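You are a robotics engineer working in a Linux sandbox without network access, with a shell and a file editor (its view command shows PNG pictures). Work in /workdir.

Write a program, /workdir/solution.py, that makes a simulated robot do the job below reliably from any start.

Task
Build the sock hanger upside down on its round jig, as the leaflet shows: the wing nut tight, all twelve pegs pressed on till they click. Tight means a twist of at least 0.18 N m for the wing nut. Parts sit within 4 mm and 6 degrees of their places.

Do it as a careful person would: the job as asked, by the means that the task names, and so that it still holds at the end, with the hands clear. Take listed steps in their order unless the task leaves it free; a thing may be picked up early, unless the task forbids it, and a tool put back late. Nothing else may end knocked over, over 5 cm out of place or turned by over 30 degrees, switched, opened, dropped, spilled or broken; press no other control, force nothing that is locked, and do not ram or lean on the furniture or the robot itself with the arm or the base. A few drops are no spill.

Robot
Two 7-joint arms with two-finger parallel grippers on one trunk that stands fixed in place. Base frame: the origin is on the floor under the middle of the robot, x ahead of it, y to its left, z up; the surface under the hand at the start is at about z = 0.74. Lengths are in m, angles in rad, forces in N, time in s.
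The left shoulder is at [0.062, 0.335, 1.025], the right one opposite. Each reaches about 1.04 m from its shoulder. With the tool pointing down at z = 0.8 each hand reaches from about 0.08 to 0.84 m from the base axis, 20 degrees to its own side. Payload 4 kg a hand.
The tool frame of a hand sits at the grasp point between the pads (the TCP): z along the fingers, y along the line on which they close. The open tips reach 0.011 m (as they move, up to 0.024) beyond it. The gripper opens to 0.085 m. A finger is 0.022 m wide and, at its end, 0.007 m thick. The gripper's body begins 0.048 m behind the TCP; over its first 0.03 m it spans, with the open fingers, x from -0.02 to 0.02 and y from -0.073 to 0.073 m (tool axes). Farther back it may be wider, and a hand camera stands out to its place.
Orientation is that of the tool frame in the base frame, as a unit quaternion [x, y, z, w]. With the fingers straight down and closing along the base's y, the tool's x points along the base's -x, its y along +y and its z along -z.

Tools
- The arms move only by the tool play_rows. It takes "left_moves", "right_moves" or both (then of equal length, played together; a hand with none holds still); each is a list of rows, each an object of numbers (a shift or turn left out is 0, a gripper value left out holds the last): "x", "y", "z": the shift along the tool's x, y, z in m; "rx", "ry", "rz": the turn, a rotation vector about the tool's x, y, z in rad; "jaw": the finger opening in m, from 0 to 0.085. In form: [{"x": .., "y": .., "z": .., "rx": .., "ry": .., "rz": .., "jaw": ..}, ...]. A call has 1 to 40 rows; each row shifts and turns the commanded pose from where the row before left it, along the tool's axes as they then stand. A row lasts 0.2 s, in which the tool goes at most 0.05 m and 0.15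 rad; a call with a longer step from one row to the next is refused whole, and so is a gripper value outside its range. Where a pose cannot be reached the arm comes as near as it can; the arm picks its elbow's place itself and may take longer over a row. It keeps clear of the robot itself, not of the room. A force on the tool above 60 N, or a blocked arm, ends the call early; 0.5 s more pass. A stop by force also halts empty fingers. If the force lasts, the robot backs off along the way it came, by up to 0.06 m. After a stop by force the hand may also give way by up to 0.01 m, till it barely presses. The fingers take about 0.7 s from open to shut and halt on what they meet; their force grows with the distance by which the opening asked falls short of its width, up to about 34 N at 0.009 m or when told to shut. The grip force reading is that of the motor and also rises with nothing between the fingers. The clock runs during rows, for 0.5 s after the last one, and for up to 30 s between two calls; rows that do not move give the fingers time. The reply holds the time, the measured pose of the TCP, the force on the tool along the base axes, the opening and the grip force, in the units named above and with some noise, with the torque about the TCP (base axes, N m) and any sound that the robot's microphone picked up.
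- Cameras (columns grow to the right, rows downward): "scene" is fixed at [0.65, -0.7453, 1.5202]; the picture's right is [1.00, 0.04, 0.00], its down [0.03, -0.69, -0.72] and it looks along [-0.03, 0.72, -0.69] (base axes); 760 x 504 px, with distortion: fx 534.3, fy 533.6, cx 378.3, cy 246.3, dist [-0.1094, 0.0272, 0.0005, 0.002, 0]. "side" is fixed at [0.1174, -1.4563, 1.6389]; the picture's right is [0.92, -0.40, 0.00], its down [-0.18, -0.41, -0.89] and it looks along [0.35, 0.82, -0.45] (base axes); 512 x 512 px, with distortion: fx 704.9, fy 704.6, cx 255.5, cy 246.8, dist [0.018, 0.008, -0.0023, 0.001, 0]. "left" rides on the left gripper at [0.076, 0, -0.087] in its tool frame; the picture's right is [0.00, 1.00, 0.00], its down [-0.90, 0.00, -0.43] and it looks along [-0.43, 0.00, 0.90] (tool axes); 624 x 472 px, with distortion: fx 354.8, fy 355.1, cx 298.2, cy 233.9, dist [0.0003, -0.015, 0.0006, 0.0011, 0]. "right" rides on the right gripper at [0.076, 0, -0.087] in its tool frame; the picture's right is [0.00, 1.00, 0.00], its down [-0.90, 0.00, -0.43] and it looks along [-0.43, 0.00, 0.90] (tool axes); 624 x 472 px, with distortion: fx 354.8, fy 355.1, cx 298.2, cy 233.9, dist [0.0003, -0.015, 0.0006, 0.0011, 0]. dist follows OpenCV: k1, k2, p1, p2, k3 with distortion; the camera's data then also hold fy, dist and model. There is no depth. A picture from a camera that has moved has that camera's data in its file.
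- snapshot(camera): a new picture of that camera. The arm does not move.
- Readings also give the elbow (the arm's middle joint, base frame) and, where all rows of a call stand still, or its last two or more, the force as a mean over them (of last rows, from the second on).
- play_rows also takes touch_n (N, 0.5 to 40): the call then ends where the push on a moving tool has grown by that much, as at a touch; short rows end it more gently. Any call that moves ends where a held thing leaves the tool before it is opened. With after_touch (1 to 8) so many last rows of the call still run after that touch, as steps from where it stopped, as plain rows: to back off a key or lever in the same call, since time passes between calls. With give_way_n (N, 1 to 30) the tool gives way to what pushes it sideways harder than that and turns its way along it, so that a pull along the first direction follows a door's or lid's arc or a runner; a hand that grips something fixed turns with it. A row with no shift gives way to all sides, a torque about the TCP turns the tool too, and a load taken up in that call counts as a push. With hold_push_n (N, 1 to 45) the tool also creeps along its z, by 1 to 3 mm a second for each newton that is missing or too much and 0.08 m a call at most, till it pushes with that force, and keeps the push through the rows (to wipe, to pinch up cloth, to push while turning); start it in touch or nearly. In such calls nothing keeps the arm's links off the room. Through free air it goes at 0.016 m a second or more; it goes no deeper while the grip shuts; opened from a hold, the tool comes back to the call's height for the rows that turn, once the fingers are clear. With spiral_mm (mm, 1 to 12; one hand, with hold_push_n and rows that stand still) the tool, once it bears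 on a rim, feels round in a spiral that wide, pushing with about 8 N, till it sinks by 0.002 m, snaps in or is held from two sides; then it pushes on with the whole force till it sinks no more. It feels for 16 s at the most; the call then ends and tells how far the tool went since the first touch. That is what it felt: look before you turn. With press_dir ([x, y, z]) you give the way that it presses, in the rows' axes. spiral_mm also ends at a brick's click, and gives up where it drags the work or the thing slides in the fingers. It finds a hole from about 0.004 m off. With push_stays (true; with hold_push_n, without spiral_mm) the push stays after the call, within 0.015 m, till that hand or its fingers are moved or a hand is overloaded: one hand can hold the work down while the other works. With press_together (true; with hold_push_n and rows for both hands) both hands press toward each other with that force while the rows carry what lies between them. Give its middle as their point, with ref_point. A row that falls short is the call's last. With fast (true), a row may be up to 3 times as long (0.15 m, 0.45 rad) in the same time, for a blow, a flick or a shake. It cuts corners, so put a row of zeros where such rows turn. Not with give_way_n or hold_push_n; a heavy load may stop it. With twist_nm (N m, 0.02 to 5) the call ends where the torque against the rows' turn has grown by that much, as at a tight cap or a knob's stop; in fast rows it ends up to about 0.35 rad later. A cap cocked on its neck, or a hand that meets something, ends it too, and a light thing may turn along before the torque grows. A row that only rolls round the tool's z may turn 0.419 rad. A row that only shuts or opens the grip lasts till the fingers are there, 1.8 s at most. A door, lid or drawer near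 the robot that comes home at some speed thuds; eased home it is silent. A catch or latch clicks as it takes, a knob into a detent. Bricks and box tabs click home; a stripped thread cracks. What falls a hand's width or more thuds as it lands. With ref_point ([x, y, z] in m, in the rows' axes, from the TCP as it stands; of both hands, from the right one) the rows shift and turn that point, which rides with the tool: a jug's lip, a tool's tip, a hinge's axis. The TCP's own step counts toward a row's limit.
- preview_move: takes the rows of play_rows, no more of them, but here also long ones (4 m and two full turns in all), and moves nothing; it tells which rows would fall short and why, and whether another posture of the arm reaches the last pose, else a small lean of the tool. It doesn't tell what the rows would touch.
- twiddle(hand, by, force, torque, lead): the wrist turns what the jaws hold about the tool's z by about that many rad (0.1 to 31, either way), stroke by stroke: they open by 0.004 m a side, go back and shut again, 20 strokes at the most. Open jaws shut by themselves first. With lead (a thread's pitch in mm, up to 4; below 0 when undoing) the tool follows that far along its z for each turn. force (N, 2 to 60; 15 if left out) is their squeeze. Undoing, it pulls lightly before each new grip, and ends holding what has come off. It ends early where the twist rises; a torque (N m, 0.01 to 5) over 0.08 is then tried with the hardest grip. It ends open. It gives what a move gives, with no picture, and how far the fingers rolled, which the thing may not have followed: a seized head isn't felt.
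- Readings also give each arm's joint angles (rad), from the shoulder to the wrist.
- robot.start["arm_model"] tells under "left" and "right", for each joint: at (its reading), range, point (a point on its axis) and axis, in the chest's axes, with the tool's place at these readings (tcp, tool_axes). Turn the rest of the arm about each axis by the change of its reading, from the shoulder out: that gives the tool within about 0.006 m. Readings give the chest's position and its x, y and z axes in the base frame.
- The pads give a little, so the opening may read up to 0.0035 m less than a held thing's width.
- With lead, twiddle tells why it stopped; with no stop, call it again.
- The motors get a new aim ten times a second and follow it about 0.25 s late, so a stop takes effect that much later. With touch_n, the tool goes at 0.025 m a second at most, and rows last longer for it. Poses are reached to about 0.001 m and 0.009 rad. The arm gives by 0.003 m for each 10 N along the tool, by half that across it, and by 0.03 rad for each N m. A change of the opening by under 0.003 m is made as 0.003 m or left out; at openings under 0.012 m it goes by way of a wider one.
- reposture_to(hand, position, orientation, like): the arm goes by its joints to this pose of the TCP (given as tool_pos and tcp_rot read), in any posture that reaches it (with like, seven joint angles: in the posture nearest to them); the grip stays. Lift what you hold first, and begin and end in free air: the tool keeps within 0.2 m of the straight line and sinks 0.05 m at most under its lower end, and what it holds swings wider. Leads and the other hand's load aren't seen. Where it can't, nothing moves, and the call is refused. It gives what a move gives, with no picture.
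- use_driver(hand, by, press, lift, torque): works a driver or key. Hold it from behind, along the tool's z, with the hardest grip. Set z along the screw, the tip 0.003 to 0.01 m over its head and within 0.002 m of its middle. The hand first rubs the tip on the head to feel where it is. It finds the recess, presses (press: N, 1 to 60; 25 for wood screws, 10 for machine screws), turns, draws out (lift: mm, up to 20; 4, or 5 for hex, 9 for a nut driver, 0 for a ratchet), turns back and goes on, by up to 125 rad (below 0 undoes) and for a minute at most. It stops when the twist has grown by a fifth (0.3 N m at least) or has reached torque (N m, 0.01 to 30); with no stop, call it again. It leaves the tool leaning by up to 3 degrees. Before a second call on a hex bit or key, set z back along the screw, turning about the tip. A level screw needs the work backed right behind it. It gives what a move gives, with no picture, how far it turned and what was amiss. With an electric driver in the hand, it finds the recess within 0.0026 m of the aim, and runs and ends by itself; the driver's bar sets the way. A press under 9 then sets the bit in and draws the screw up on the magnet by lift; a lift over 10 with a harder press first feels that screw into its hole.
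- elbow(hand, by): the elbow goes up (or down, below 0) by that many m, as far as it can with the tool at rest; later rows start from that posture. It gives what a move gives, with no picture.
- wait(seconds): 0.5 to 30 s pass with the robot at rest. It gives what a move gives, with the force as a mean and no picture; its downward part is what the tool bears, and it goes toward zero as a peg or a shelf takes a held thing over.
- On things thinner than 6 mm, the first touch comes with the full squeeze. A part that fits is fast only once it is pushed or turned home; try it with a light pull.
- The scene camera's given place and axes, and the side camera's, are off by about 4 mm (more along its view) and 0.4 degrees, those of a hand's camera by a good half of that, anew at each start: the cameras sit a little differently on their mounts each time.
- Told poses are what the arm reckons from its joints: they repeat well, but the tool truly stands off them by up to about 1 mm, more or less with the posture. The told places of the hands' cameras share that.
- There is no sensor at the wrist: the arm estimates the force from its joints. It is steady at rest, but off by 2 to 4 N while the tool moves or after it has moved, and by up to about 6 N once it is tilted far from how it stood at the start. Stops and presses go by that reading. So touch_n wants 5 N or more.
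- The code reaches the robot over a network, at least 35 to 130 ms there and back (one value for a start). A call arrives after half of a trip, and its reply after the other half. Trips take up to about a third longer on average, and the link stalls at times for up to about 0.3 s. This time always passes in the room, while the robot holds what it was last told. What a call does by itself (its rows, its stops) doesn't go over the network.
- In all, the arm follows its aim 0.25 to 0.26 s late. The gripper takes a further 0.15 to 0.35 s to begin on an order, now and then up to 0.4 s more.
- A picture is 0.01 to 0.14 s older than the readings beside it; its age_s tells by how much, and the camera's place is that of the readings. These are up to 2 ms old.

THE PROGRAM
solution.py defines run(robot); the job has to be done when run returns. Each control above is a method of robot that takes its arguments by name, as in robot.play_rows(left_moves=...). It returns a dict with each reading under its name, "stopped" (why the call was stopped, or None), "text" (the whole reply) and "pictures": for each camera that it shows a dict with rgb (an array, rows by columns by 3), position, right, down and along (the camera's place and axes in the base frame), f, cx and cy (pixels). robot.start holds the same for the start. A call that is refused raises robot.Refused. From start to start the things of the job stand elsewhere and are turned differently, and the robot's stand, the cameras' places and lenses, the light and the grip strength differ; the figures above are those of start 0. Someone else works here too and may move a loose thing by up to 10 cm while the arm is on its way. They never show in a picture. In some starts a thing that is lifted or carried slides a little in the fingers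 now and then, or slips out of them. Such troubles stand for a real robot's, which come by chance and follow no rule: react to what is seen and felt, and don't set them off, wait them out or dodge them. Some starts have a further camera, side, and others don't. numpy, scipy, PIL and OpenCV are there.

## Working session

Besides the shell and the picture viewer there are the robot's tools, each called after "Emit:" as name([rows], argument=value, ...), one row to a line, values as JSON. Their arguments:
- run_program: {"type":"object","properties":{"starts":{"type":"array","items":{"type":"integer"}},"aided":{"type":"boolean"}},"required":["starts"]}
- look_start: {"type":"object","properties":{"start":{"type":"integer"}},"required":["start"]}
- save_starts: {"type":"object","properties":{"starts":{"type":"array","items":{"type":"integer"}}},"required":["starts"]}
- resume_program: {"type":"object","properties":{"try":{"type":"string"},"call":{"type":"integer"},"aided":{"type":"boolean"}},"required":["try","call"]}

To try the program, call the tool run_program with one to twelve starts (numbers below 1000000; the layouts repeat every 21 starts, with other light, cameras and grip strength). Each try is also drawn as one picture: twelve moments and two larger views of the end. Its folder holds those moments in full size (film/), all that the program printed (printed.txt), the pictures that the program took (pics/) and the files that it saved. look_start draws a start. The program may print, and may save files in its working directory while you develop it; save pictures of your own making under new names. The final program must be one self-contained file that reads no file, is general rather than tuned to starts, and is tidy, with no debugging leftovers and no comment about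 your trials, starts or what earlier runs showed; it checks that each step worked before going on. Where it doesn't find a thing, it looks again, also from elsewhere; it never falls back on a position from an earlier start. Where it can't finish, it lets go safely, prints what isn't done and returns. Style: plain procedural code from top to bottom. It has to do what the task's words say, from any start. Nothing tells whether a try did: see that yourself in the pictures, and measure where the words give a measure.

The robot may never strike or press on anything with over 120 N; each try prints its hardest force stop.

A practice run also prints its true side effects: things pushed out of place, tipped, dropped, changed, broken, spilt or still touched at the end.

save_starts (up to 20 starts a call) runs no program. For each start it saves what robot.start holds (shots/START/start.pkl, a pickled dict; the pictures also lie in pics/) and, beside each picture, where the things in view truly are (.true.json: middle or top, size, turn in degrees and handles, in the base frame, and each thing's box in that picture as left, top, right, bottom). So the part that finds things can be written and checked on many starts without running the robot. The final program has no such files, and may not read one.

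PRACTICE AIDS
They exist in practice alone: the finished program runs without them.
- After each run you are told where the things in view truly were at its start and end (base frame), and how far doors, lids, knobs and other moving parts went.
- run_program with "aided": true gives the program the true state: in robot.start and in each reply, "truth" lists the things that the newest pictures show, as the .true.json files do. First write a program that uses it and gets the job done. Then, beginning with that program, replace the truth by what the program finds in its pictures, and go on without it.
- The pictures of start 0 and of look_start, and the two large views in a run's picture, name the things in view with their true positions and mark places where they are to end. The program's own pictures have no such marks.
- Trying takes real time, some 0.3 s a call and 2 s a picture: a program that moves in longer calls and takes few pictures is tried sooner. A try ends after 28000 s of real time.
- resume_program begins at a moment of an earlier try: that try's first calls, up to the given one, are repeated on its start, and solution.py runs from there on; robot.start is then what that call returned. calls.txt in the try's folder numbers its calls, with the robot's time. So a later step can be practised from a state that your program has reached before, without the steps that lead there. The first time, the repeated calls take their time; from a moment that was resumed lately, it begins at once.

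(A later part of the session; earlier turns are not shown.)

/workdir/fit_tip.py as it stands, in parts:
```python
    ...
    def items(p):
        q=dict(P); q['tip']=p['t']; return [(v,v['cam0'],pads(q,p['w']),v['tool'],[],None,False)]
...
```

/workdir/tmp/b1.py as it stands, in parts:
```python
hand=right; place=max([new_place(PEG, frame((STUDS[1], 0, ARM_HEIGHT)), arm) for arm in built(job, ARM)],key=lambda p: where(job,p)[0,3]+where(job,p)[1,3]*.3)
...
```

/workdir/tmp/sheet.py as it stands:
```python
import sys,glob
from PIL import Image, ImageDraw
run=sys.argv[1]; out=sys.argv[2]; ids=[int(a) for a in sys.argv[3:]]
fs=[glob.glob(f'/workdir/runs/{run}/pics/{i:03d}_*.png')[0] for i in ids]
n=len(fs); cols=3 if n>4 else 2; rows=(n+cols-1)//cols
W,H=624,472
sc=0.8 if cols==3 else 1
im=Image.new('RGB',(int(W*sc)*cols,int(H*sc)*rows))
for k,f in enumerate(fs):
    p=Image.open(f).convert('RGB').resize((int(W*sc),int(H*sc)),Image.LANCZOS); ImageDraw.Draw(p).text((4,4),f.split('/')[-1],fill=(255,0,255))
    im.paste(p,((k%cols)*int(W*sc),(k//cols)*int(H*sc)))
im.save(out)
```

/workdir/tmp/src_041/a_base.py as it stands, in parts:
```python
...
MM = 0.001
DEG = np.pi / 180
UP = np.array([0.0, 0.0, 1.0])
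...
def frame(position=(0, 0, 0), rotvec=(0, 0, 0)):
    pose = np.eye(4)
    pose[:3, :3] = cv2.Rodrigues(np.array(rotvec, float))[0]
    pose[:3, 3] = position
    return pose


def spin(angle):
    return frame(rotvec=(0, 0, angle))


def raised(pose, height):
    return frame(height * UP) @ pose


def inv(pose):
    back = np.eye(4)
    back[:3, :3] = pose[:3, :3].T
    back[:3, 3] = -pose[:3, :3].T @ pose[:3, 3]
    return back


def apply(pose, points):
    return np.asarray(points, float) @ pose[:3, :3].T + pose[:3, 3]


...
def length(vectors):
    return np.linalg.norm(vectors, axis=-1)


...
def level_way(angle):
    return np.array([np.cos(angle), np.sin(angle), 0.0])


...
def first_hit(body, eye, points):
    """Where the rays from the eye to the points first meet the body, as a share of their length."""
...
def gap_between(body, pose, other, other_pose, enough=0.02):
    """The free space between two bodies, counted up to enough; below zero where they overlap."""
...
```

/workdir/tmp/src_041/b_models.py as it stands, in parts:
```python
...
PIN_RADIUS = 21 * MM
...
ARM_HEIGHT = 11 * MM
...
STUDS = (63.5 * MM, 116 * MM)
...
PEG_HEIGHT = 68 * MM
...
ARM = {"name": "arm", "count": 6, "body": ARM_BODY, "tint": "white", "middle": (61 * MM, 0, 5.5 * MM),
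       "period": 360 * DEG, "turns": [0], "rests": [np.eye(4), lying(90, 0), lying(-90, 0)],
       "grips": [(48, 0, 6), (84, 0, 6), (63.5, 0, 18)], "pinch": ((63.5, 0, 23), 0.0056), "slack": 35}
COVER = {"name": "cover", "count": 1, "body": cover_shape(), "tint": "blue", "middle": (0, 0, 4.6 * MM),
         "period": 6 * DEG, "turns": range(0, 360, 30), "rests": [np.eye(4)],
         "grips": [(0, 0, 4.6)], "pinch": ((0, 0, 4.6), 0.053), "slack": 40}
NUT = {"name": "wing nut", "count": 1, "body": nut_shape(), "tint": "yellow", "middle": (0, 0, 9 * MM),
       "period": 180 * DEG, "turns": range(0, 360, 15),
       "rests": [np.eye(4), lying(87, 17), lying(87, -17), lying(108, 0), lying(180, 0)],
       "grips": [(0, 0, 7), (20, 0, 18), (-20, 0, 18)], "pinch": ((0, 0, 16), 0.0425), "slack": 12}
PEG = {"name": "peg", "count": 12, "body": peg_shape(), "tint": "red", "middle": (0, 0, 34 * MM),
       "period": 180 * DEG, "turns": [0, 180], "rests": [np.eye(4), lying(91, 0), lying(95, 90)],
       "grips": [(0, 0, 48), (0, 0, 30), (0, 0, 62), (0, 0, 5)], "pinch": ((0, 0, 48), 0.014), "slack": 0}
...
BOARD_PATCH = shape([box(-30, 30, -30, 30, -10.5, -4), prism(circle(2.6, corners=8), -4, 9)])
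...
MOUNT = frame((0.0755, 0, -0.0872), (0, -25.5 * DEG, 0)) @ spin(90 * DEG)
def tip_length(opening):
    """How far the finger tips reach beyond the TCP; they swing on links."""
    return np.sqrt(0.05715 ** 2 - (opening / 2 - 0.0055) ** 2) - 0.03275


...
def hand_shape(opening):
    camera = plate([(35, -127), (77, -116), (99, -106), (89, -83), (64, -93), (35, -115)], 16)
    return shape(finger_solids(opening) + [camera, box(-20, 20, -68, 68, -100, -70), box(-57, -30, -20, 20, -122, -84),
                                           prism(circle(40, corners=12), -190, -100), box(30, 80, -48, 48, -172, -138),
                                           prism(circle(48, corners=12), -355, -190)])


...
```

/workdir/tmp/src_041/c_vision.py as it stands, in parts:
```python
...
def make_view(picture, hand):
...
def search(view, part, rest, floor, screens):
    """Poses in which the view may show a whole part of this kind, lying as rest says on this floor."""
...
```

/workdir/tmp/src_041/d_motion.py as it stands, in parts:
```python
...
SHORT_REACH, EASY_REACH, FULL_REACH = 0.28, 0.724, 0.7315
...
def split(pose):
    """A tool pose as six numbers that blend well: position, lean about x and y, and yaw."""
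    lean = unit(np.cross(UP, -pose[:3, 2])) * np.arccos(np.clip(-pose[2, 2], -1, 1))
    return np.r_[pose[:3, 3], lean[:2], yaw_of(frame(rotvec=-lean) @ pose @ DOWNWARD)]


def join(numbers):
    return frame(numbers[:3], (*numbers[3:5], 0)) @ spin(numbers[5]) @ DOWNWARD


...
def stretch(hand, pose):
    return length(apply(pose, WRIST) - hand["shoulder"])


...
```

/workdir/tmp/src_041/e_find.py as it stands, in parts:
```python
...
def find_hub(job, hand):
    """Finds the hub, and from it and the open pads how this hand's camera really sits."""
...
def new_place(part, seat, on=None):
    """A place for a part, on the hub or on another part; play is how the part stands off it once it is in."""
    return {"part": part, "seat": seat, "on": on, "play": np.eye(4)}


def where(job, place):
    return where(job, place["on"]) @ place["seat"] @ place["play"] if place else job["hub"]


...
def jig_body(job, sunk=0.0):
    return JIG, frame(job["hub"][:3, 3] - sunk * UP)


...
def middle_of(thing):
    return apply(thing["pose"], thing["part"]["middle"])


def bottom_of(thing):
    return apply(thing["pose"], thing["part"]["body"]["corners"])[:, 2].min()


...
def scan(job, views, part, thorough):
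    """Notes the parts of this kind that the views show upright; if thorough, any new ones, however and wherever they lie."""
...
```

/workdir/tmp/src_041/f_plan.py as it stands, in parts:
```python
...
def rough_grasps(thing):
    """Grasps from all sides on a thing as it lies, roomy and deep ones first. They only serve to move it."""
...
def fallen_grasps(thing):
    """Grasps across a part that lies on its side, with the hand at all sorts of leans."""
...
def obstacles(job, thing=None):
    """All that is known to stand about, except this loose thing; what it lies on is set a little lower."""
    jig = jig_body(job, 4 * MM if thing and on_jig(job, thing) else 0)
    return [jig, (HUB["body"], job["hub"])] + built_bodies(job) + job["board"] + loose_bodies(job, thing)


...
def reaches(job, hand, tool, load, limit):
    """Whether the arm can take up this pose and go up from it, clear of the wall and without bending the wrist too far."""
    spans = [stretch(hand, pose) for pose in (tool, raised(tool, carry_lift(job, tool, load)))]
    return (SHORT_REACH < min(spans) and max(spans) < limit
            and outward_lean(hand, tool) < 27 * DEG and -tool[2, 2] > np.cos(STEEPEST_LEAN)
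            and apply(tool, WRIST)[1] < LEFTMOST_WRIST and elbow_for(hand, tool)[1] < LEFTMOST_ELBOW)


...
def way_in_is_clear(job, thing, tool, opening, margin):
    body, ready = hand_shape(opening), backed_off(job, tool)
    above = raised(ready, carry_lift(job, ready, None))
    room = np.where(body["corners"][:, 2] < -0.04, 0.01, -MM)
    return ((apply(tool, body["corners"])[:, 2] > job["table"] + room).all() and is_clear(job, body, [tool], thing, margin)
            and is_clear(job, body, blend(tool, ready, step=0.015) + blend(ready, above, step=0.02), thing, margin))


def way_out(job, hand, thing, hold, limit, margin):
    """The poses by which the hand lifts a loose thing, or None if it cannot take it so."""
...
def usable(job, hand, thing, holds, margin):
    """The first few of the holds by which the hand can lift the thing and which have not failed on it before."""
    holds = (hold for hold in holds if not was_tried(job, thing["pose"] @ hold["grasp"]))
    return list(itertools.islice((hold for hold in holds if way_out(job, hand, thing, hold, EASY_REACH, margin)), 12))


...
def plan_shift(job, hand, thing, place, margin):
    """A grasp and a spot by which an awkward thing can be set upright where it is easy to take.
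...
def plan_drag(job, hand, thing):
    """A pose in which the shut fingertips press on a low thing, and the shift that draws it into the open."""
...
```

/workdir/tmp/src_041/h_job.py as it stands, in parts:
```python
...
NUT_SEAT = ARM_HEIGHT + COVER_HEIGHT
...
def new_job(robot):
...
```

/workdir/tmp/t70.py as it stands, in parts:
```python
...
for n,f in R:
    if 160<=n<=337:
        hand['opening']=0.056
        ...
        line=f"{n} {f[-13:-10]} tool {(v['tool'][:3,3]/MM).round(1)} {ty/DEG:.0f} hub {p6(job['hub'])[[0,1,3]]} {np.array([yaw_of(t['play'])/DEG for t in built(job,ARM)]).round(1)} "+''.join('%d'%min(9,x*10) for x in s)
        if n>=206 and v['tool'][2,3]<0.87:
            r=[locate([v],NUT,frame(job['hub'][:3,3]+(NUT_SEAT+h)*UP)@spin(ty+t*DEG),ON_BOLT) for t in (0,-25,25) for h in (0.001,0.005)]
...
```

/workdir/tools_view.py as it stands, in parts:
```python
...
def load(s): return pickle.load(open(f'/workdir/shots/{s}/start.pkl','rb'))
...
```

```bash
cd /workdir && sed -i 's/\[2,3\]<0.87:/[2,3]<0.88:/; s/160<=n<=337/206<=n<=333/' tmp/t70.py && python tmp/t70.py | cut -c1-200 | grep -E "nut|from"
```

```text
212 247 tool [686.2   0.1 876.2] 118 hub [685.33   0.97  28.16] [1.7 1.6 2.1 1.3 2.6 2.4] 67994795 nut [685.7    1.08 848.87 116.85] 0.86
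218 253 tool [686.1   2.1 875.6] 118 hub [686.26   1.56  29.72] [-0.3  0.4  0.7 -0.4  0.2 -0.1] 69998995 nut [686.22   2.04 847.39 120.03] 0.79
224 260 tool [686.    1.8 875.4] 118 hub [686.4    1.    30.29] [-0.6 -0.2 -0.1 -1.3 -0.5 -0.5] 89997995 nut [686.36   1.21 847.32 118.08] 0.85
230 267 tool [686.2   1.6 874.5] 118 hub [686.58   0.81  30.34] [-0.5 -0.2 -0.1 -1.3 -0.6 -0.5] 89997995 nut [687.     0.11 848.2  118.18] 0.86
236 273 tool [687.    0.1 875.2] 118 hub [686.74   1.18  30.54] [-0.8 -0.4 -0.2 -0.9 -0.8 -0.8] 89998994 nut [686.75   1.26 846.26 118.5 ] 0.87
242 280 tool [687.6   1.  874.9] 118 hub [686.42   0.77  30.34] [-0.3 -0.2 -0.1 -0.8 -0.5 -0.3] 89998994 nut [686.41   0.93 845.4  117.65] 0.84
248 286 tool [687.6  -0.1 873.8] 118 hub [686.34  -0.39  30.37] [ 0.  -0.2 -0.2 -0.8 -1.  -0. ] 89996894 nut [686.5   -0.44 845.12 118.54] 0.83
254 293 tool [686.3  -0.5 873.3] 118 hub [686.2   -0.69  30.52] [-0.3 -0.6  0.3 -1.4 -1.2 -0.1] 79997995 nut [686.51  -0.73 844.73 117.45] 0.81
260 299 tool [686.6  -0.8 872.9] 118 hub [686.27  -1.1   30.52] [-0.1 -0.5  0.5 -1.7 -1.1  0.1] 79994994 nut [686.76  -1.16 844.33 118.41] 0.87
266 306 tool [687.2  -0.4 871.8] 118 hub [686.39  -0.47  30.42] [-0.1 -0.5  0.1 -1.  -1.  -0.2] 89998995 nut [686.94  -0.75 843.71 119.19] 0.84
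272 312 tool [686.7   0.  871.2] 118 hub [686.19   0.74  30.12] [-0.2 -0.3  0.8 -0.3 -0.8 -0.2] 79999995 nut [686.63   0.26 843.55 117.96] 0.84
278 319 tool [687.3  -0.2 872.4] 118 hub [686.18   0.26  28.96] [-0.2 -0.3  2.4  0.9 -1.2 -0.2] 79999995 nut [686.79  -1.04 843.83 119.58] 0.76
  from last [686.79  -1.04 843.83 119.58] 0 [685.78   0.11 843.13 -82.88] 0.1901345575597106
  from last [686.79  -1.04 843.83 119.58] -25 [685.28  -0.95 843.61 -90.07] 0.16164071799673616
  from last [686.79  -1.04 843.83 119.58] 25 [686.27  -0.4  842.4  -55.78] 0.22339362163822682
333 377 tool [685.7  -0.5 870.2] -74 hub [685.44   2.96  26.88] [ 0.3  0.2 -0.6  0.8 -0.5 -0.1] 69998965 nut [684.61   5.17 845.08 -57.5 ] 0.71
```

```bash
cd /workdir && cat > tmp/t71.py <<'E'
exec(open('/workdir/off.py').read())
run=sys.argv[1]; lo=int(sys.argv[2]); hi=int(sys.argv[3])
files=[f for f in sorted(glob.glob(f'/workdir/runs/{run}/pics/*.png'),key=lambda f:int(f.split('/')[-1].split('_')[0])) if '/000_' not in f]
calls=[(int(l.split()[0]),l.split()[1]) for l in open(f'/workdir/runs/{run}/calls.txt') if 'snapshot' in l]
for (n,t),f in zip(calls,files):
    if lo<=n<=hi:
        c=json.load(open(f[:-3]+'json')); T=np.eye(4); T[:3,:3]=np.array([c['right'],c['down'],c['along']]).T; T[:3,3]=c['position']
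        u,_,v=np.linalg.svd(T[:3,:3]); T[:3,:3]=u@v
        s=split(T@inv(MOUNT)); print(n,t,f.split('/')[-1][:5],(s[:3]/MM).round().astype(int),(s[3:]/DEG).round().astype(int),end=' | ')
E
python tmp/t71.py 042_start108 420 907
```

```text
421 885.6 469_r [756  33 922] [  12  -22 -153] | 431 898.6 479_r [743  28 931] [  12  -23 -153] | 433 903.1 481_r [ 614 -247  865] [ 25   1 -89] | 443 920.0 491_r [627  35 951] [-12 -19 148] | 445 925.8 493_r [683 -74 952] [ 22  -1 -93] | 447 929.1 495_r [ 725 -333  918] [  32    6 -126] | 449 931.5 498_r [ 712 -238  953] [   4   -3 -131] | 451 934.1 500_r [ 608 -220  919] [  -1  -33 -136] | 453 953.3 502_r [ 704 -228  918] [  31   12 -116] | 455 955.8 504_r [ 655 -135  952] [   4   -2 -121] | 457 958.4 506_r [ 550 -135  918] [   5  -33 -125] | 459 975.6 508_r [ 750 -363  963] [  28  -18 -169] | 461 978.1 510_r [ 756 -250 1003] [   1   -5 -173] | 463 980.7 513_r [ 726 -142  964] [ -23  -23 -178] | 465 999.0 515_r [ 542 -382  963] [  28  -17 -168] | 468 1003.1 518_r [ 594 -264 1002] [   1   -5 -173] | 470 1005.5 520_r [ 515 -162  965] [ -23  -23 -178] | 472 1024.3 522_r [ 628 -230  918] [  31  -11 -156] | 474 1026.7 524_r [ 649 -127  952] [   2   -5 -161] | 476 1029.1 526_r [568 -60 919] [ -18  -28 -166] | 478 1046.7 529_r [ 660 -103  971] [  32   -6 -148] | 480 1049.2 531_r [ 664  -14 1003] [   2   -4 -152] | 482 1051.6 533_r [589  33 971] [ -13  -30 -157] | 484 1070.5 535_r [ 588 -546  966] [ 21 -25 174] | 486 1072.9 537_r [ 673 -449 1002] [ -1  -5 169] | 488 1075.3 539_r [ 630 -329  964] [-29 -16 164] | 490 1094.2 541_r [ 658 -247  950] [ 31 -16 104] | 492 1097.1 543_r [ 697 -262  927] [ 40  14 110] | 494 1099.3 545_r [ 631 -205  949] [ 22  26 113] | 496 1117.2 548_r [ 611 -228  916] [ 31 -16 105] | 498 1120.0 550_r [ 703 -251  899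] [ 39  15 111] | 500 1122.0 552_r [ 620 -193  952] [ 19  27 115] | 502 1139.2 554_r [ 555 -192  865] [-25   0  91] | 511 1154.9 563_r [753 -45 940] [-14 -21 147] | 513 1156.8 565_r [752 -45 921] [-13 -20 148] | 521 1166.7 573_r [742 -39 931] [-13 -21 147] | 523 1173.0 575_r [ 666 -294  865] [ 25   0 -90] | 532 1186.8 585_r [689  75 949] [ 25  -1 -92] | 534 1188.7 587_r [689  74 922] [ 24  -1 -92] | 536 1190.4 589_r [689  75 922] [ 24  -1 -92] | 545 1201.9 598_r [688  64 931] [ 25  -1 -92] | 547 1209.5 600_r [ 613 -252  868] [-15   1  88] | 556 1225.4 609_r [614  44 943] [ -8 -12 147] | 558 1227.5 611_r [614  44 923] [ -8 -13 147] | 560 1229.4 613_r [613  44 923] [ -8 -13 147] | 568 1239.6 622_r [607  49 932] [ -8 -13 147] | 570 1245.6 624_r [ 555 -283  868] [ 15   0 -89] | 579 1259.2 633_r [684 -90 941] [ 15   0 -92] | 581 1261.2 635_r [684 -90 922] [ 15   0 -92] | 589 1271.3 643_r [683 -96 933] [ 15  -1 -92] | 591 1278.7 645_r [ 665 -300  868] [-15   0  89] | 600 1295.7 654_r [608 -43 943] [   7  -13 -152] | 602 1297.8 656_r [609 -44 921] [   7  -13 -153] | 609 1306.6 664_r [601 -47 933] [   7  -13 -153] | 611 1312.9 666_r [ 612 -281  861] [-32  -1  92] | 620 1331.4 675_r [803  60 975] [  15  -28 -152] | 622 1333.7 677_r [801  60 922] [  15  -28 -152] | 624 1335.3 679_r [800  59 921] [  16  -28 -151] | 632 1345.4 687_r [785  52 927] [  15  -28 -151] | 634 1351.8 689_r [ 558 -282  861] [-32   1  89] | 643 1368.1 698_r [797 -72 942] [-17 -27 147] | 645 1369.9 700_r [795 -71 921] [-17 -27 147] | 653 1379.8 709_r [782 -63 929] [-17 -27 147] | 655 1384.2 711_r [ 667 -328  861] [-32   0  90] | 664 1404.8 720_r [688 126 979] [ 32  -1 -91] | 666 1407.1 722_r [689 127 921] [ 31  -1 -91] | 668 1408.8 724_r [689 126 921] [ 31   0 -91] | 678 1421.6 734_r [690 109 928] [ 32  -1 -91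] | 680 1429.4 736_r [ 611 -347  868] [-15   0  90] | 689 1447.9 746_r [ 682 -143  942] [ 15  -1 -93] | 691 1450.0 748_r [ 682 -143  921] [ 15   0 -92] | 693 1452.0 750_r [ 682 -143  921] [ 15   0 -92] | 700 1461.1 757_r [ 682 -150  932] [ 15  -1 -92] | 702 1468.7 759_r [ 557 -347  869] [-15   1  88] | 711 1485.3 768_r [567  71 979] [ -8 -12 148] | 713 1487.8 770_r [569  72 922] [ -8 -13 148] | 715 1489.8 772_r [569  71 922] [ -8 -13 148] | 724 1501.4 781_r [561  76 931] [ -8 -13 147] | 726 1508.3 783_r [ 706 -229  918] [  31   11 -116] | 728 1510.8 785_r [ 657 -138  952] [   4   -3 -121] | 730 1513.4 787_r [ 552 -138  919] [   5  -32 -126] | 732 1529.5 790_r [ 660 -103  972] [  32   -7 -148] | 735 1534.6 793_r [ 665  -15 1003] [   3   -5 -152] | 737 1537.0 795_r [588  32 972] [ -13  -30 -157] | 739 1555.5 797_r [ 540 -382  965] [  28  -17 -168] | 741 1557.9 799_r [ 594 -264 1001] [   1   -5 -173] | 743 1560.3 801_r [ 514 -163  964] [ -23  -23 -178] | 745 1578.8 803_r [ 628 -230  918] [  30  -11 -156] | 747 1581.2 805_r [ 648 -128  953] [   2   -5 -161] | 749 1583.6 807_r [569 -60 919] [ -17  -28 -166] | 751 1601.0 809_r [ 750 -362  965] [  28  -17 -168] | 753 1603.5 811_r [ 757 -250 1002] [   1   -5 -174] | 755 1606.1 813_r [ 725 -143  964] [ -23  -23 -178] | 757 1625.0 816_r [ 588 -546  963] [ 22 -25 174] | 759 1627.4 818_r [ 675 -451 1002] [ -1  -5 169] | 761 1629.8 820_r [ 631 -330  964] [-29 -15 164] | 763 1649.6 822_r [ 538 -201  950] [ 19 -29  74] | 765 1652.0 824_r [ 636 -291  927] [41 -7 80] | 767 1656.5 826_r [ 659 -233  950] [27 21 86] | 770 1683.0 829_l [ 548 -133  919] [  27  -19 -171] | 772 1685.4 831_l [ 625 -105  952] [   0   -5 -177] | 774 1688.3 833_l [587 -35 918] [-24 -22 179] | 776 1705.0 835_l [589 -38 972] [ 13 -30 157] | 778 1707.5 837_l [ 665    9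 1003] [ -2  -4 152] | 780 1710.0 839_l [661  97 972] [-33  -6 147] | 783 1731.4 843_l [827 124 920] [ 22 -24 175] | 785 1733.8 845_l [770 210 952] [ -1  -5 170] | 787 1736.2 847_l [851 278 919] [-29 -16 166] | 789 1754.9 849_l [513 159 964] [ 22 -24 177] | 791 1757.3 851_l [ 594  259 1002] [ -1  -5 172] | 793 1759.8 853_l [542 376 964] [-28 -17 168] | 795 1777.2 855_l [724 136 963] [ 23 -24 178] | 797 1779.7 857_l [ 755  245 1001] [ -1  -5 173] | 799 1782.2 859_l [751 356 964] [-28 -18 168] | 801 1800.1 861_l [629 325 964] [  29  -16 -165] | 803 1802.5 863_l [ 674  446 1002] [   1   -5 -169] | 805 1804.9 865_l [589 520 964] [ -21  -25 -174] | 807 1824.7 868_l [550 203 952] [-34  -7 -35] | 809 1828.1 870_l [466 129 928] [-21 -37 -30] | 812 1841.2 873_l [441  11 951] [ 11 -33 -24] | 815 1864.1 876_l [661 227 949] [-28  22 -86] | 817 1866.7 878_l [635 286 927] [-41  -7 -80] | 819 1869.2 880_l [539 195 950] [-19 -30 -74] | 821 1884.1 882_l [637 187 954] [ -14   23 -110] | 823 1886.5 884_l [698 258 928] [ -39   14 -110] | 825 1889.3 886_l [658 242 950] [ -31  -16 -105] | 827 1906.3 888_l [570  -5 972] [  33   -4 -143] | 829 1908.7 890_l [ 655  -11 1003] [   3   -4 -148] | 831 1911.8 892_l [586  25 972] [ -11  -31 -153] | 833 1930.7 895_l [607  64 972] [-20 -26  97] | 835 1933.7 897_l [ 674   26 1002] [-5  0 92] | 837 1936.2 899_l [623  95 972] [-21  25  87] | 839 1959.7 901_l [628 139 964] [  32    7 -123] | 841 1962.2 903_l [ 599  246 1003] [   4   -3 -127] | 843 1965.0 905_l [471 262 964] [   0  -33 -133] | 845 1983.8 907_l [474 288 964] [ -9 -31 117] | 847 1986.4 909_l [ 601  269 1001] [ -5  -2 113] | 849 1989.0 911_l [658 365 964] [-28  16 107] | 851 2009.8 913_l [659 200 965] [  32    8 -122] | 853 2012.2 915_l [ 741  239 1002] [   4   -3 -127] | 855 2015.1 917_l [681 241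 964] [   1  -33 -132] | 857 2037.0 920_l [684 265 964] [ -9 -32 118] | 860 2043.6 923_l [ 744  253 1002] [ -4  -2 113] | 862 2046.0 925_l [672 313 964] [-29  15 108] | 865 2070.7 928_r [686 -87 928] [  29   16 -107] | 867 2073.1 930_r [675 -34 954] [   5   -2 -112] | 869 2075.6 932_r [609 -41 927] [   9  -31 -117] | 871 2092.9 934_r [ 660 -104  971] [  32   -7 -148] | 874 2097.9 937_r [ 665  -14 1002] [   2   -4 -152] | 876 2100.4 939_r [588  32 972] [ -13  -30 -157] | 878 2118.8 941_r [ 540 -383  964] [  28  -17 -168] | 880 2121.2 943_r [ 595 -264 1001] [   1   -5 -173] | 882 2123.7 945_r [ 514 -163  964] [ -23  -24 -178] | 884 2142.3 947_r [ 627 -230  918] [  31  -11 -156] | 886 2144.7 950_r [ 649 -127  952] [   2   -5 -161] | 888 2147.1 952_r [569 -59 918] [ -17  -28 -166] | 890 2164.2 954_r [ 749 -362  966] [  27  -18 -169] | 892 2166.7 956_r [ 756 -250 1002] [   1   -5 -174] | 894 2169.2 958_r [ 725 -143  964] [ -23  -23 -178] | 896 2187.8 960_r [ 588 -546  964] [ 21 -25 174] | 898 2190.2 962_r [ 674 -451 1002] [ -1  -5 169] | 900 2192.6 964_r [ 631 -330  964] [-29 -15 164] | 902 2211.8 966_r [ 538 -201  950] [ 18 -29  74] | 904 2214.2 968_r [ 636 -292  927] [41 -7 80] | 906 2217.4 970_r [ 659 -232  951] [28 21 86] | 
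```

```bash
cd /workdir && python tmp/sheet.py 042_start108 tmp/s1.png 481 491 541 543 545 548 550 552 824; sed -n '433,446p' runs/042_start108/calls.txt | tr '\n' ';'
```

```text
433 903.1 s snapshot;434 904.4 s play_rows;435 906.5 s play_rows;436 907.7 s play_rows;437 909.0 s play_rows;438 910.5 s play_rows;439 911.8 s play_rows;440 913.0 s play_rows;441 914.2 s play_rows;442 919.9 s play_rows;443 920.0 s snapshot;444 925.8 s play_rows;445 925.8 s snapshot;446 929.1 s play_rows;
```

View /workdir/tmp/s1.png

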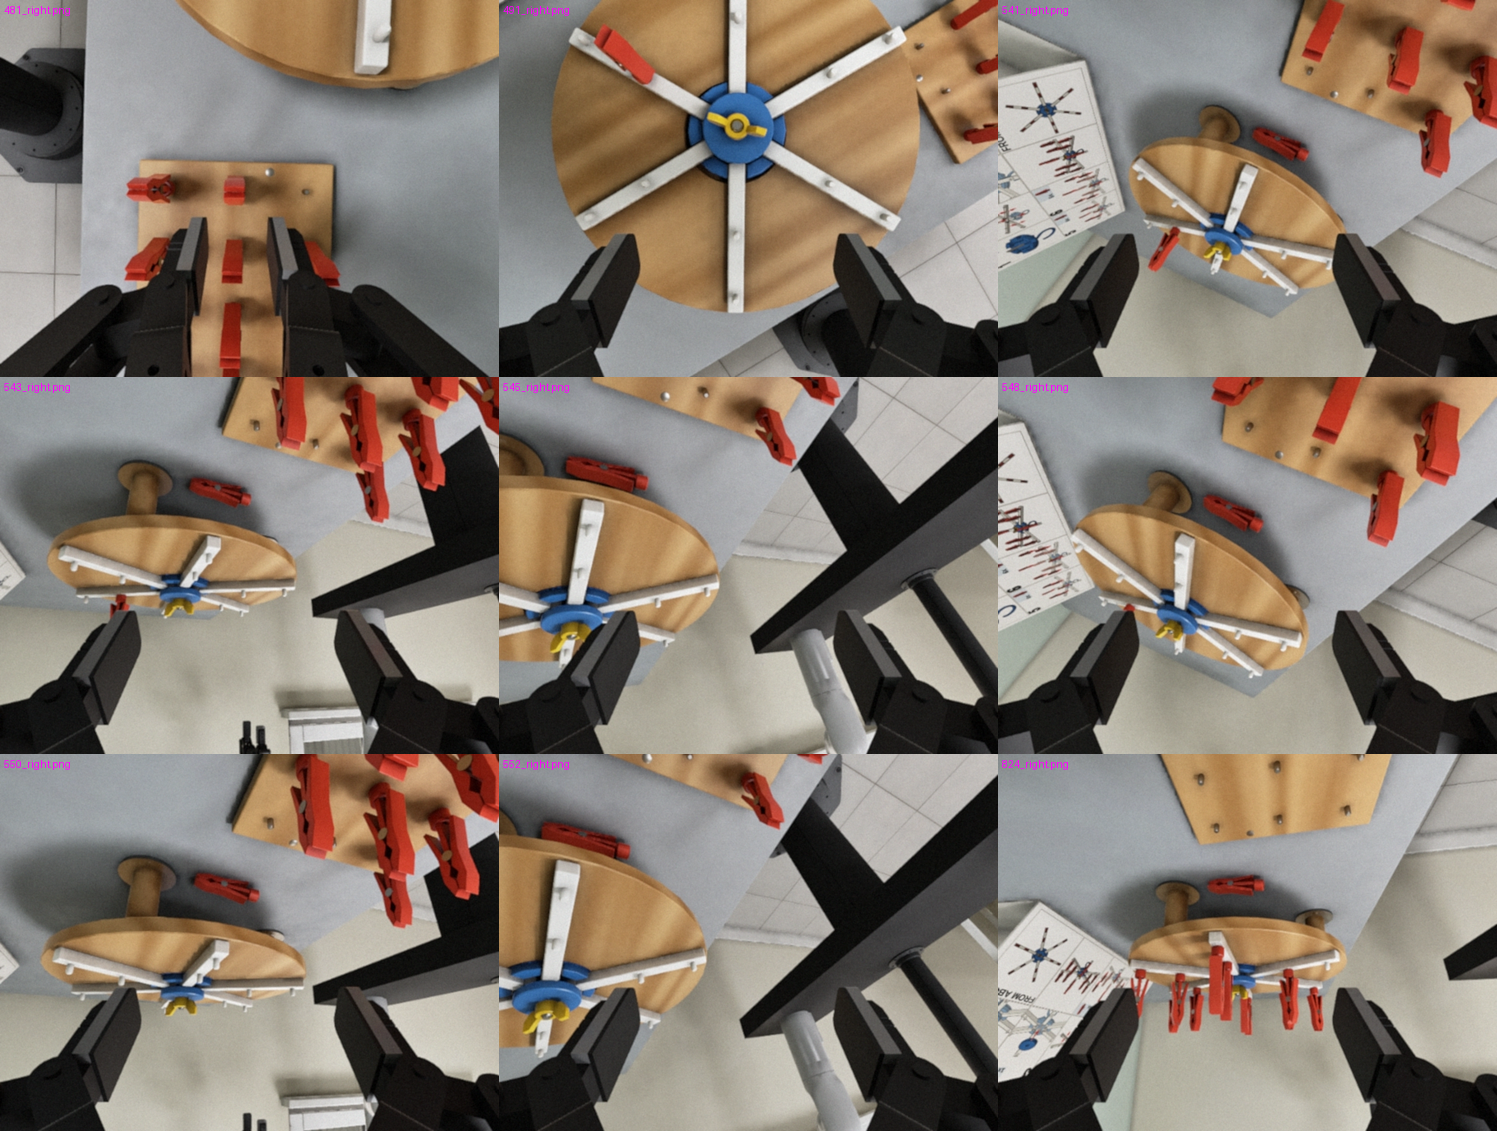

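```bash
cd /workdir && cat > tmp/u_base.py <<'E'
exec(open('/workdir/off.py').read())
class R: pass
robot=R(); robot.start=pickle.load(open('/workdir/shots/0/start.pkl','rb'))
def make_job(skip=(None,), inner=6, outer=6, on_board=0, hubyaw=28):
    job=new_job(robot); job['hand']=job['right']
    job['hub']=frame((0.6853,0,0.8225))@spin(hubyaw*DEG)
    arms=[new_place(ARM, spin(k*60*DEG)@frame((PIN_RADIUS,0,0))) for k in range(6)]
    job['built']=arms+[new_place(COVER, frame(ARM_HEIGHT*UP)),new_place(NUT, frame(NUT_SEAT*UP))]
    job['built']+=[new_place(PEG, frame((STUDS[0],0,ARM_HEIGHT)),a) for a in arms[:inner]]
    job['built']+=[new_place(PEG, frame((STUDS[1],0,ARM_HEIGHT)),a) for k,a in enumerate(arms[:outer]) if k not in skip]
    spots=[(x,y,0.7505) for y in (-0.362,-0.314,-0.266,-0.218) for x in (0.555,0.61,0.665)]
    job['board']=[(BOARD_PATCH,frame(s)) for s in spots]
    job['loose']=[{'part':PEG,'pose':frame(s)@spin(90*DEG),'merit':1} for s in spots[:on_board]]
    job['ceiling']=job['hub'][2,3]+ARM_HEIGHT+PEG_HEIGHT+0.008
    return job,arms
def lay(job,part,x,y,yaw,rest):
    t={'part':part,'pose':spin(yaw*DEG)@part['rests'][rest],'merit':1}
    t['pose']=frame(np.array([x,y,0.74])-np.r_[middle_of(t)[:2],bottom_of(t)])@t['pose']
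    job['loose'].append(t); return t
E
cat > tmp/t72.py <<'E'
exec(open('/workdir/tmp/u_base.py').read())
for label,kw in (('end',dict(skip=(3,))),('early',dict(inner=1,outer=0,on_board=10)),('inner done',dict(inner=6,outer=0,on_board=5))):
    job,arms=make_job(**kw); hand=job['right']
    t=lay(job,PEG,0.666,-0.119,90,1); print(label,'axis',t['pose'][:3,2],middle_of(t))
    place=new_place(PEG, frame((STUDS[1],0,ARM_HEIGHT)),arms[3])
    t0=time.time(); p=plan_shift(job,hand,t,place,MM); print(' shift',bool(p),time.time()-t0)
    t0=time.time(); p=plan_drag(job,hand,t); print(' drag',p and (split(p[0])/[MM,MM,MM,DEG,DEG,DEG],p[1]),time.time()-t0)
E
python tmp/t72.py
```

```text
end axis [ 1.   -0.   -0.02] [ 0.67 -0.12  0.75]
 shift False 28.704732656478882
 drag (array([ 666.  , -134.4 ,  772.69,   60.  ,   -0.  ,  -90.  ]), array([ 0.03, -0.05,  0.  ])) 1.0144798755645752
early axis [ 1.   -0.   -0.02] [ 0.67 -0.12  0.75]
 shift False 0.25922632217407227
 drag None 0.957892894744873
inner done axis [ 1.   -0.   -0.02] [ 0.67 -0.12  0.75]
 shift False 58.421823024749756
 drag (array([ 666.  , -134.4 ,  772.69,   60.  ,   -0.  ,  -90.  ]), array([ 0.03, -0.05,  0.  ])) 0.9862112998962402
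```

```bash
cd /workdir && cat > tmp/t73.py <<'E'
exec(open('/workdir/tmp/u_base.py').read())
from PIL import Image
run='042_start108'
def pic(i):
    f=glob.glob(f'/workdir/runs/{run}/pics/{i:03d}_*.png')[0]
    c=json.load(open(f[:-3]+'json')); c['rgb']=np.array(Image.open(f).convert('RGB')); return c
ids=sorted(int(f.split('/')[-1][:3]) for f in glob.glob(f'/workdir/runs/{run}/pics/*_right.png'))[1:]
job,arms=make_job(skip=(3,)); hand=job['right']; hand['opening']=0.085
it=iter(ids); _lf=look_from
def look_from(*a,**k): return make_view(pic(next(it)),hand)
j2=dict(job,built=[]); find_hub(j2,hand); print(p6(j2['hub']),j2['table'],p6(hand['mount error']))
err=hand['mount error']
place=new_place(PEG, frame((STUDS[1],0,ARM_HEIGHT)),arms[3])
for trio,kw in (((541,543,545),dict(inner=1,outer=0,on_board=10)),((548,550,552),dict(inner=1,outer=0,on_board=10)),((822,824,826),dict(skip=(3,))),((966,968,970),dict(skip=(3,)))):
    job,arms=make_job(**kw); hand=job['right']; hand['mount error']=err; hand['opening']=0.085
    job['hub']=frame((0.684,-0.002,j2['hub'][2,3]))@spin(28*DEG); job['table']=j2['table']
    n=len(job['loose']); views=[make_view(pic(i),hand) for i in trio]; scan(job,views,PEG,True)
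    for t in job['loose'][n:]:
        print(trio,(middle_of(t)/MM).round(1),bottom_of(t)-job['table'],t['pose'][:3,2],t['pose'][:3,0],t['merit'])
        j3,arms=make_job(skip=(3,)); j3['hub']=job['hub']; j3['table']=job['table']; j3['loose']=[t]
        t0=time.time(); p=plan_drag(j3,j3['right'],t); print(' drag',p and (split(p[0])/[MM,MM,MM,DEG,DEG,DEG],p[1]),time.time()-t0)
E
python tmp/t73.py
```

```text
[686.1   -0.53 822.66  30.05   0.     0.  ] 0.7401563893722064 [ 1.53  0.58 -0.35  0.07  0.13  0.02]
(541, 543, 545) [ 667.1 -121.   749.3] 0.0 [ 1.    0.02 -0.09] [0.09 0.   1.  ] 0.8241940849969466
 drag None 0.9947535991668701
(548, 550, 552) [ 667.  -120.9  749.3] 0.0 [ 1.    0.02 -0.09] [0.09 0.   1.  ] 0.8385144535167042
 drag None 0.9807446002960205
(822, 824, 826) [ 666.6 -121.   749.3] 0.0 [ 1.    0.01 -0.09] [0.09 0.   1.  ] 0.8007917949808949
 drag None 0.9609205722808838
(966, 968, 970) [ 666.7 -121.1  749.3] 0.0 [ 1.    0.02 -0.09] [0.09 0.   1.  ] 0.7971823500692933
 drag None 0.9986116886138916
```

```bash
cd /workdir && cat > tmp/t74.py <<'E'
exec(open('/workdir/tmp/u_base.py').read())
job,arms=make_job(skip=(3,)); hand=job['right']; job['hub']=frame((0.684,-0.002,0.8226))@spin(28*DEG)
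thing=lay(job,PEG,0.667,-0.121,91,2); print(thing['pose'][:3,2],middle_of(thing))
body, pose, middle = thing["part"]["body"], thing["pose"], middle_of(thing)
above = middle + 0.1 * UP
point = above - UP * min(first_hit(body, apply(inv(pose), above), apply(inv(pose), [above - UP]))[0], 0.1); print(point)
names=['jig','hub']+[p['part']['name'] for p in job['built']]+['board']*12
for lean,way,yaw in itertools.product((45,53,60,66,72),range(0,360,20),range(0,360,30)):
    tool = join(np.r_[0, 0, 0, lean * DEG * level_way(way * DEG)[:2], yaw * DEG])
    tips = apply(tool, [(x, y, tip_length(0)) for x in (-0.011, 0.011) for y in (-0.007, 0.007)])
    tool[:3, 3] = point - tips[tips[:, 2] < tips[:, 2].min() + MM].mean(0)
    t=raised(tool,3*MM); hb=hand_shape(0.0)
    gaps=[gap_between(hb,t,o,p) for o,p in obstacles(job,thing)]
    room = np.where(hb["corners"][:, 2] < -0.04, 0.01, -MM); tb=(apply(t,hb['corners'])[:,2]-0.74-room).min()
    if min(gaps)>0 and tb>-0.003: print(lean,way,yaw,'gap %.1f'%(min(gaps)/MM),names[np.argmin(gaps)],'table %.1f'%(tb/MM),'reach',reaches(job,hand,tool,None,EASY_REACH),'%.3f'%stretch(hand,tool),'wayin',way_in_is_clear(job,thing,t,0.0,3*MM))
E
python tmp/t74.py
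```

```text
[ 1.    0.02 -0.09] [ 0.67 -0.12  0.75]
[ 0.67 -0.12  0.76]
66 0 270 gap 4.0 jig table 12.3 reach False 0.626 wayin True
66 320 240 gap 1.8 jig table 10.9 reach False 0.436 wayin False
72 20 270 gap 3.1 jig table -1.6 reach False 0.733 wayin False
72 40 300 gap 3.9 jig table -1.5 reach False 0.820 wayin False
72 320 240 gap 0.4 board table -1.5 reach False 0.438 wayin False
72 340 240 gap 0.8 board table -1.5 reach False 0.525 wayin False
72 340 270 gap 1.5 jig table -1.6 reach False 0.532 wayin False
```

```bash
cd /workdir && cat > tmp/t75.py <<'E'
import os; os.environ['OMP_NUM_THREADS']='1'; os.environ['OPENBLAS_NUM_THREADS']='1'
exec(open('/workdir/tmp/u_base.py').read())
from multiprocessing import Pool
rng=np.random.default_rng(1)
cases=[(r,rng.uniform(-150,-60),rng.uniform(0,360),int(rng.integers(1,3))) for r in (80,90,100,110,120,130,140) for _ in range(16)]
def one(c):
    r,a,yaw,rest=c
    job,arms=make_job(skip=(3,)); hand=job['right']
    t=lay(job,PEG,0.6853+r*MM*np.cos(a*DEG),r*MM*np.sin(a*DEG),yaw,rest)
    if gap_between(PEG['body'],t['pose'],*jig_body(job))<0: return 'x'
    g=bool(usable(job,hand,t,itertools.chain(fallen_grasps(t),rough_grasps(t)),MM)); d=bool(plan_drag(job,hand,t))
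    return 'B' if g and d else 'g' if g else 'd' if d else '.'
t0=time.time()
with Pool(2) as p: out=p.map(one,cases,1)
for i in range(0,len(cases),16): print(cases[i][0],''.join(out[i:i+16]))
print(time.time()-t0)
E
python tmp/t75.py
```

```text
80 .........x....x.
90 g....x......g...
100 .gggxg..g..x.xgg
110 .ggggxggggx.xxxg
120 ggggxggxgxgxxBgg
130 BBBxBBBBgBxBBx.x
140 BBBdBdBBBBdxBxBd
144.95893216133118
```

```bash
cd /workdir && cat > tmp/t76.py <<'E'
exec(open('/workdir/tmp/u_base.py').read())
job,arms=make_job(skip=(3,)); hand=job['right']; job['hub']=frame((0.684,-0.002,0.8226))@spin(28*DEG)
thing=lay(job,PEG,0.667,-0.121,91,2)
names=['jig','hub']+[p['part']['name'] for p in job['built']]+['board']*12
seen=0
for hold in itertools.chain(fallen_grasps(thing),rough_grasps(thing)):
    tool=thing['pose']@hold['grasp']; s=split(tool); seen+=1
    if length(s[3:5])<40*DEG or s[3]<0.3: continue
    hb=hand_shape(hold['opening'])
    gaps=[gap_between(hb,tool,o,p) for o,p in obstacles(job,thing)]
    room = np.where(hb["corners"][:, 2] < -0.04, 0.01, -MM); tb=(apply(tool,hb['corners'])[:,2]-0.74-room).min()
    if min(gaps)>-0.005: print((s/[MM,MM,MM,DEG,DEG,DEG]).round(),hold['width'],hold['opening'],'gap %.1f'%(min(gaps)/MM),names[np.argmin(gaps)],'table %.1f'%(tb/MM),'reach',reaches(job,hand,tool,dict(hold,part=PEG),EASY_REACH),'%.3f'%stretch(hand,tool),'wayin',way_in_is_clear(job,thing,tool,hold['opening'],MM),bool(way_out(job,hand,thing,hold,EASY_REACH,MM)))
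print(seen)
E
python tmp/t76.py; grep -n "63" /workdir/notes* 2>/dev/null | head; python - <<'E'
import pickle
m=pickle.load(open('/workdir/shots/0/start.pkl','rb'))['arm_model']['right']; print(m['range'])
E
```

```text
326
[[-3.05433, 3.05433], [-2.19911, 2.19911], [-3.05433, 3.05433], [0.03491, 2.53073], [-3.05433, 3.05433], [-2.04204, 2.04204], [-3.05433, 3.05433]]
```

```bash
cd /workdir && cat tmp/ed.py; cat > tmp/t77.py <<'E'
import glob,re,numpy as np
allsh=[]
for f in sorted(glob.glob('/workdir/runs/0[34]*/log.txt')):
    best={}
    for l in open(f):
        m=re.search(r'fit#\d+ (v\d+) wing nut  \[(.*?)\] d .* share ([\d.]+)',l)
        if m:
            p=[float(x) for x in m.group(2).split()]
            if 838<p[2]<856 and abs(p[0]-685)<10: best[m.group(1)]=max(best.get(m.group(1),0),float(m.group(3)))
    if best: allsh+=[(s,f.split('/')[-2],v) for v,s in best.items()]
allsh.sort(); print(len(allsh)); print(allsh[:25]); print(np.percentile([a[0] for a in allsh],[1,5,25,50]))
E
python tmp/t77.py; ls tmp/body*.py; cat tmp/body.py
```

```text
def sub(f,a,b,n=1):
    f='/workdir/src/'+f; s=open(f).read(); assert s.count(a)==n,(f,a,s.count(a))
    open(f,'w').write(s.replace(a,b))
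def repl(f,start,end,new):
    f='/workdir/src/'+f; s=open(f).read(); i=s.index(start); j=s.index(end,i+1) if end else len(s)
    open(f,'w').write(s[:i]+new+s[j:])
713
[(0.33, '038_start86', 'v92'), (0.65, '036_start85', 'v90'), (0.66, '036_start77', 'v83'), (0.67, '038_start97', 'v93'), (0.68, '030_start55', 'v87'), (0.68, '030_start58', 'v82'), (0.68, '036_start77', 'v73'), (0.69, '041_start100', 'v88'), (0.7, '030_start58', 'v83'), (0.7, '030_start60', 'v98'), (0.7, '036_start82', 'v80'), (0.71, '036_start81', 'v89'), (0.71, '036_start85', 'v89'), (0.71, '038_start86', 'v81'), (0.71, '038_start91', 'v73'), (0.71, '041_start106', 'v93'), (0.72, '041_start100', 'v87'), (0.73, '038_start91', 'v79'), (0.73, '038_start91', 'v80'), (0.73, '038_start94', 'v70'), (0.74, '030_start51', 'v134'), (0.74, '030_start54', 'v180'), (0.74, '030_start58', 'v72'), (0.74, '036_start77', 'v72'), (0.74, '041_start101', 'v86')]
[0.6912 0.75   0.83   0.88  ]
tmp/body.py
fill(job, [new_place(PEG, frame((STUDS[1], 0, ARM_HEIGHT)), arm) for arm in built(job, ARM) if sum(p['on'] is arm for p in job['built']) < 2], press_on)
park(job, job['hand'])
```

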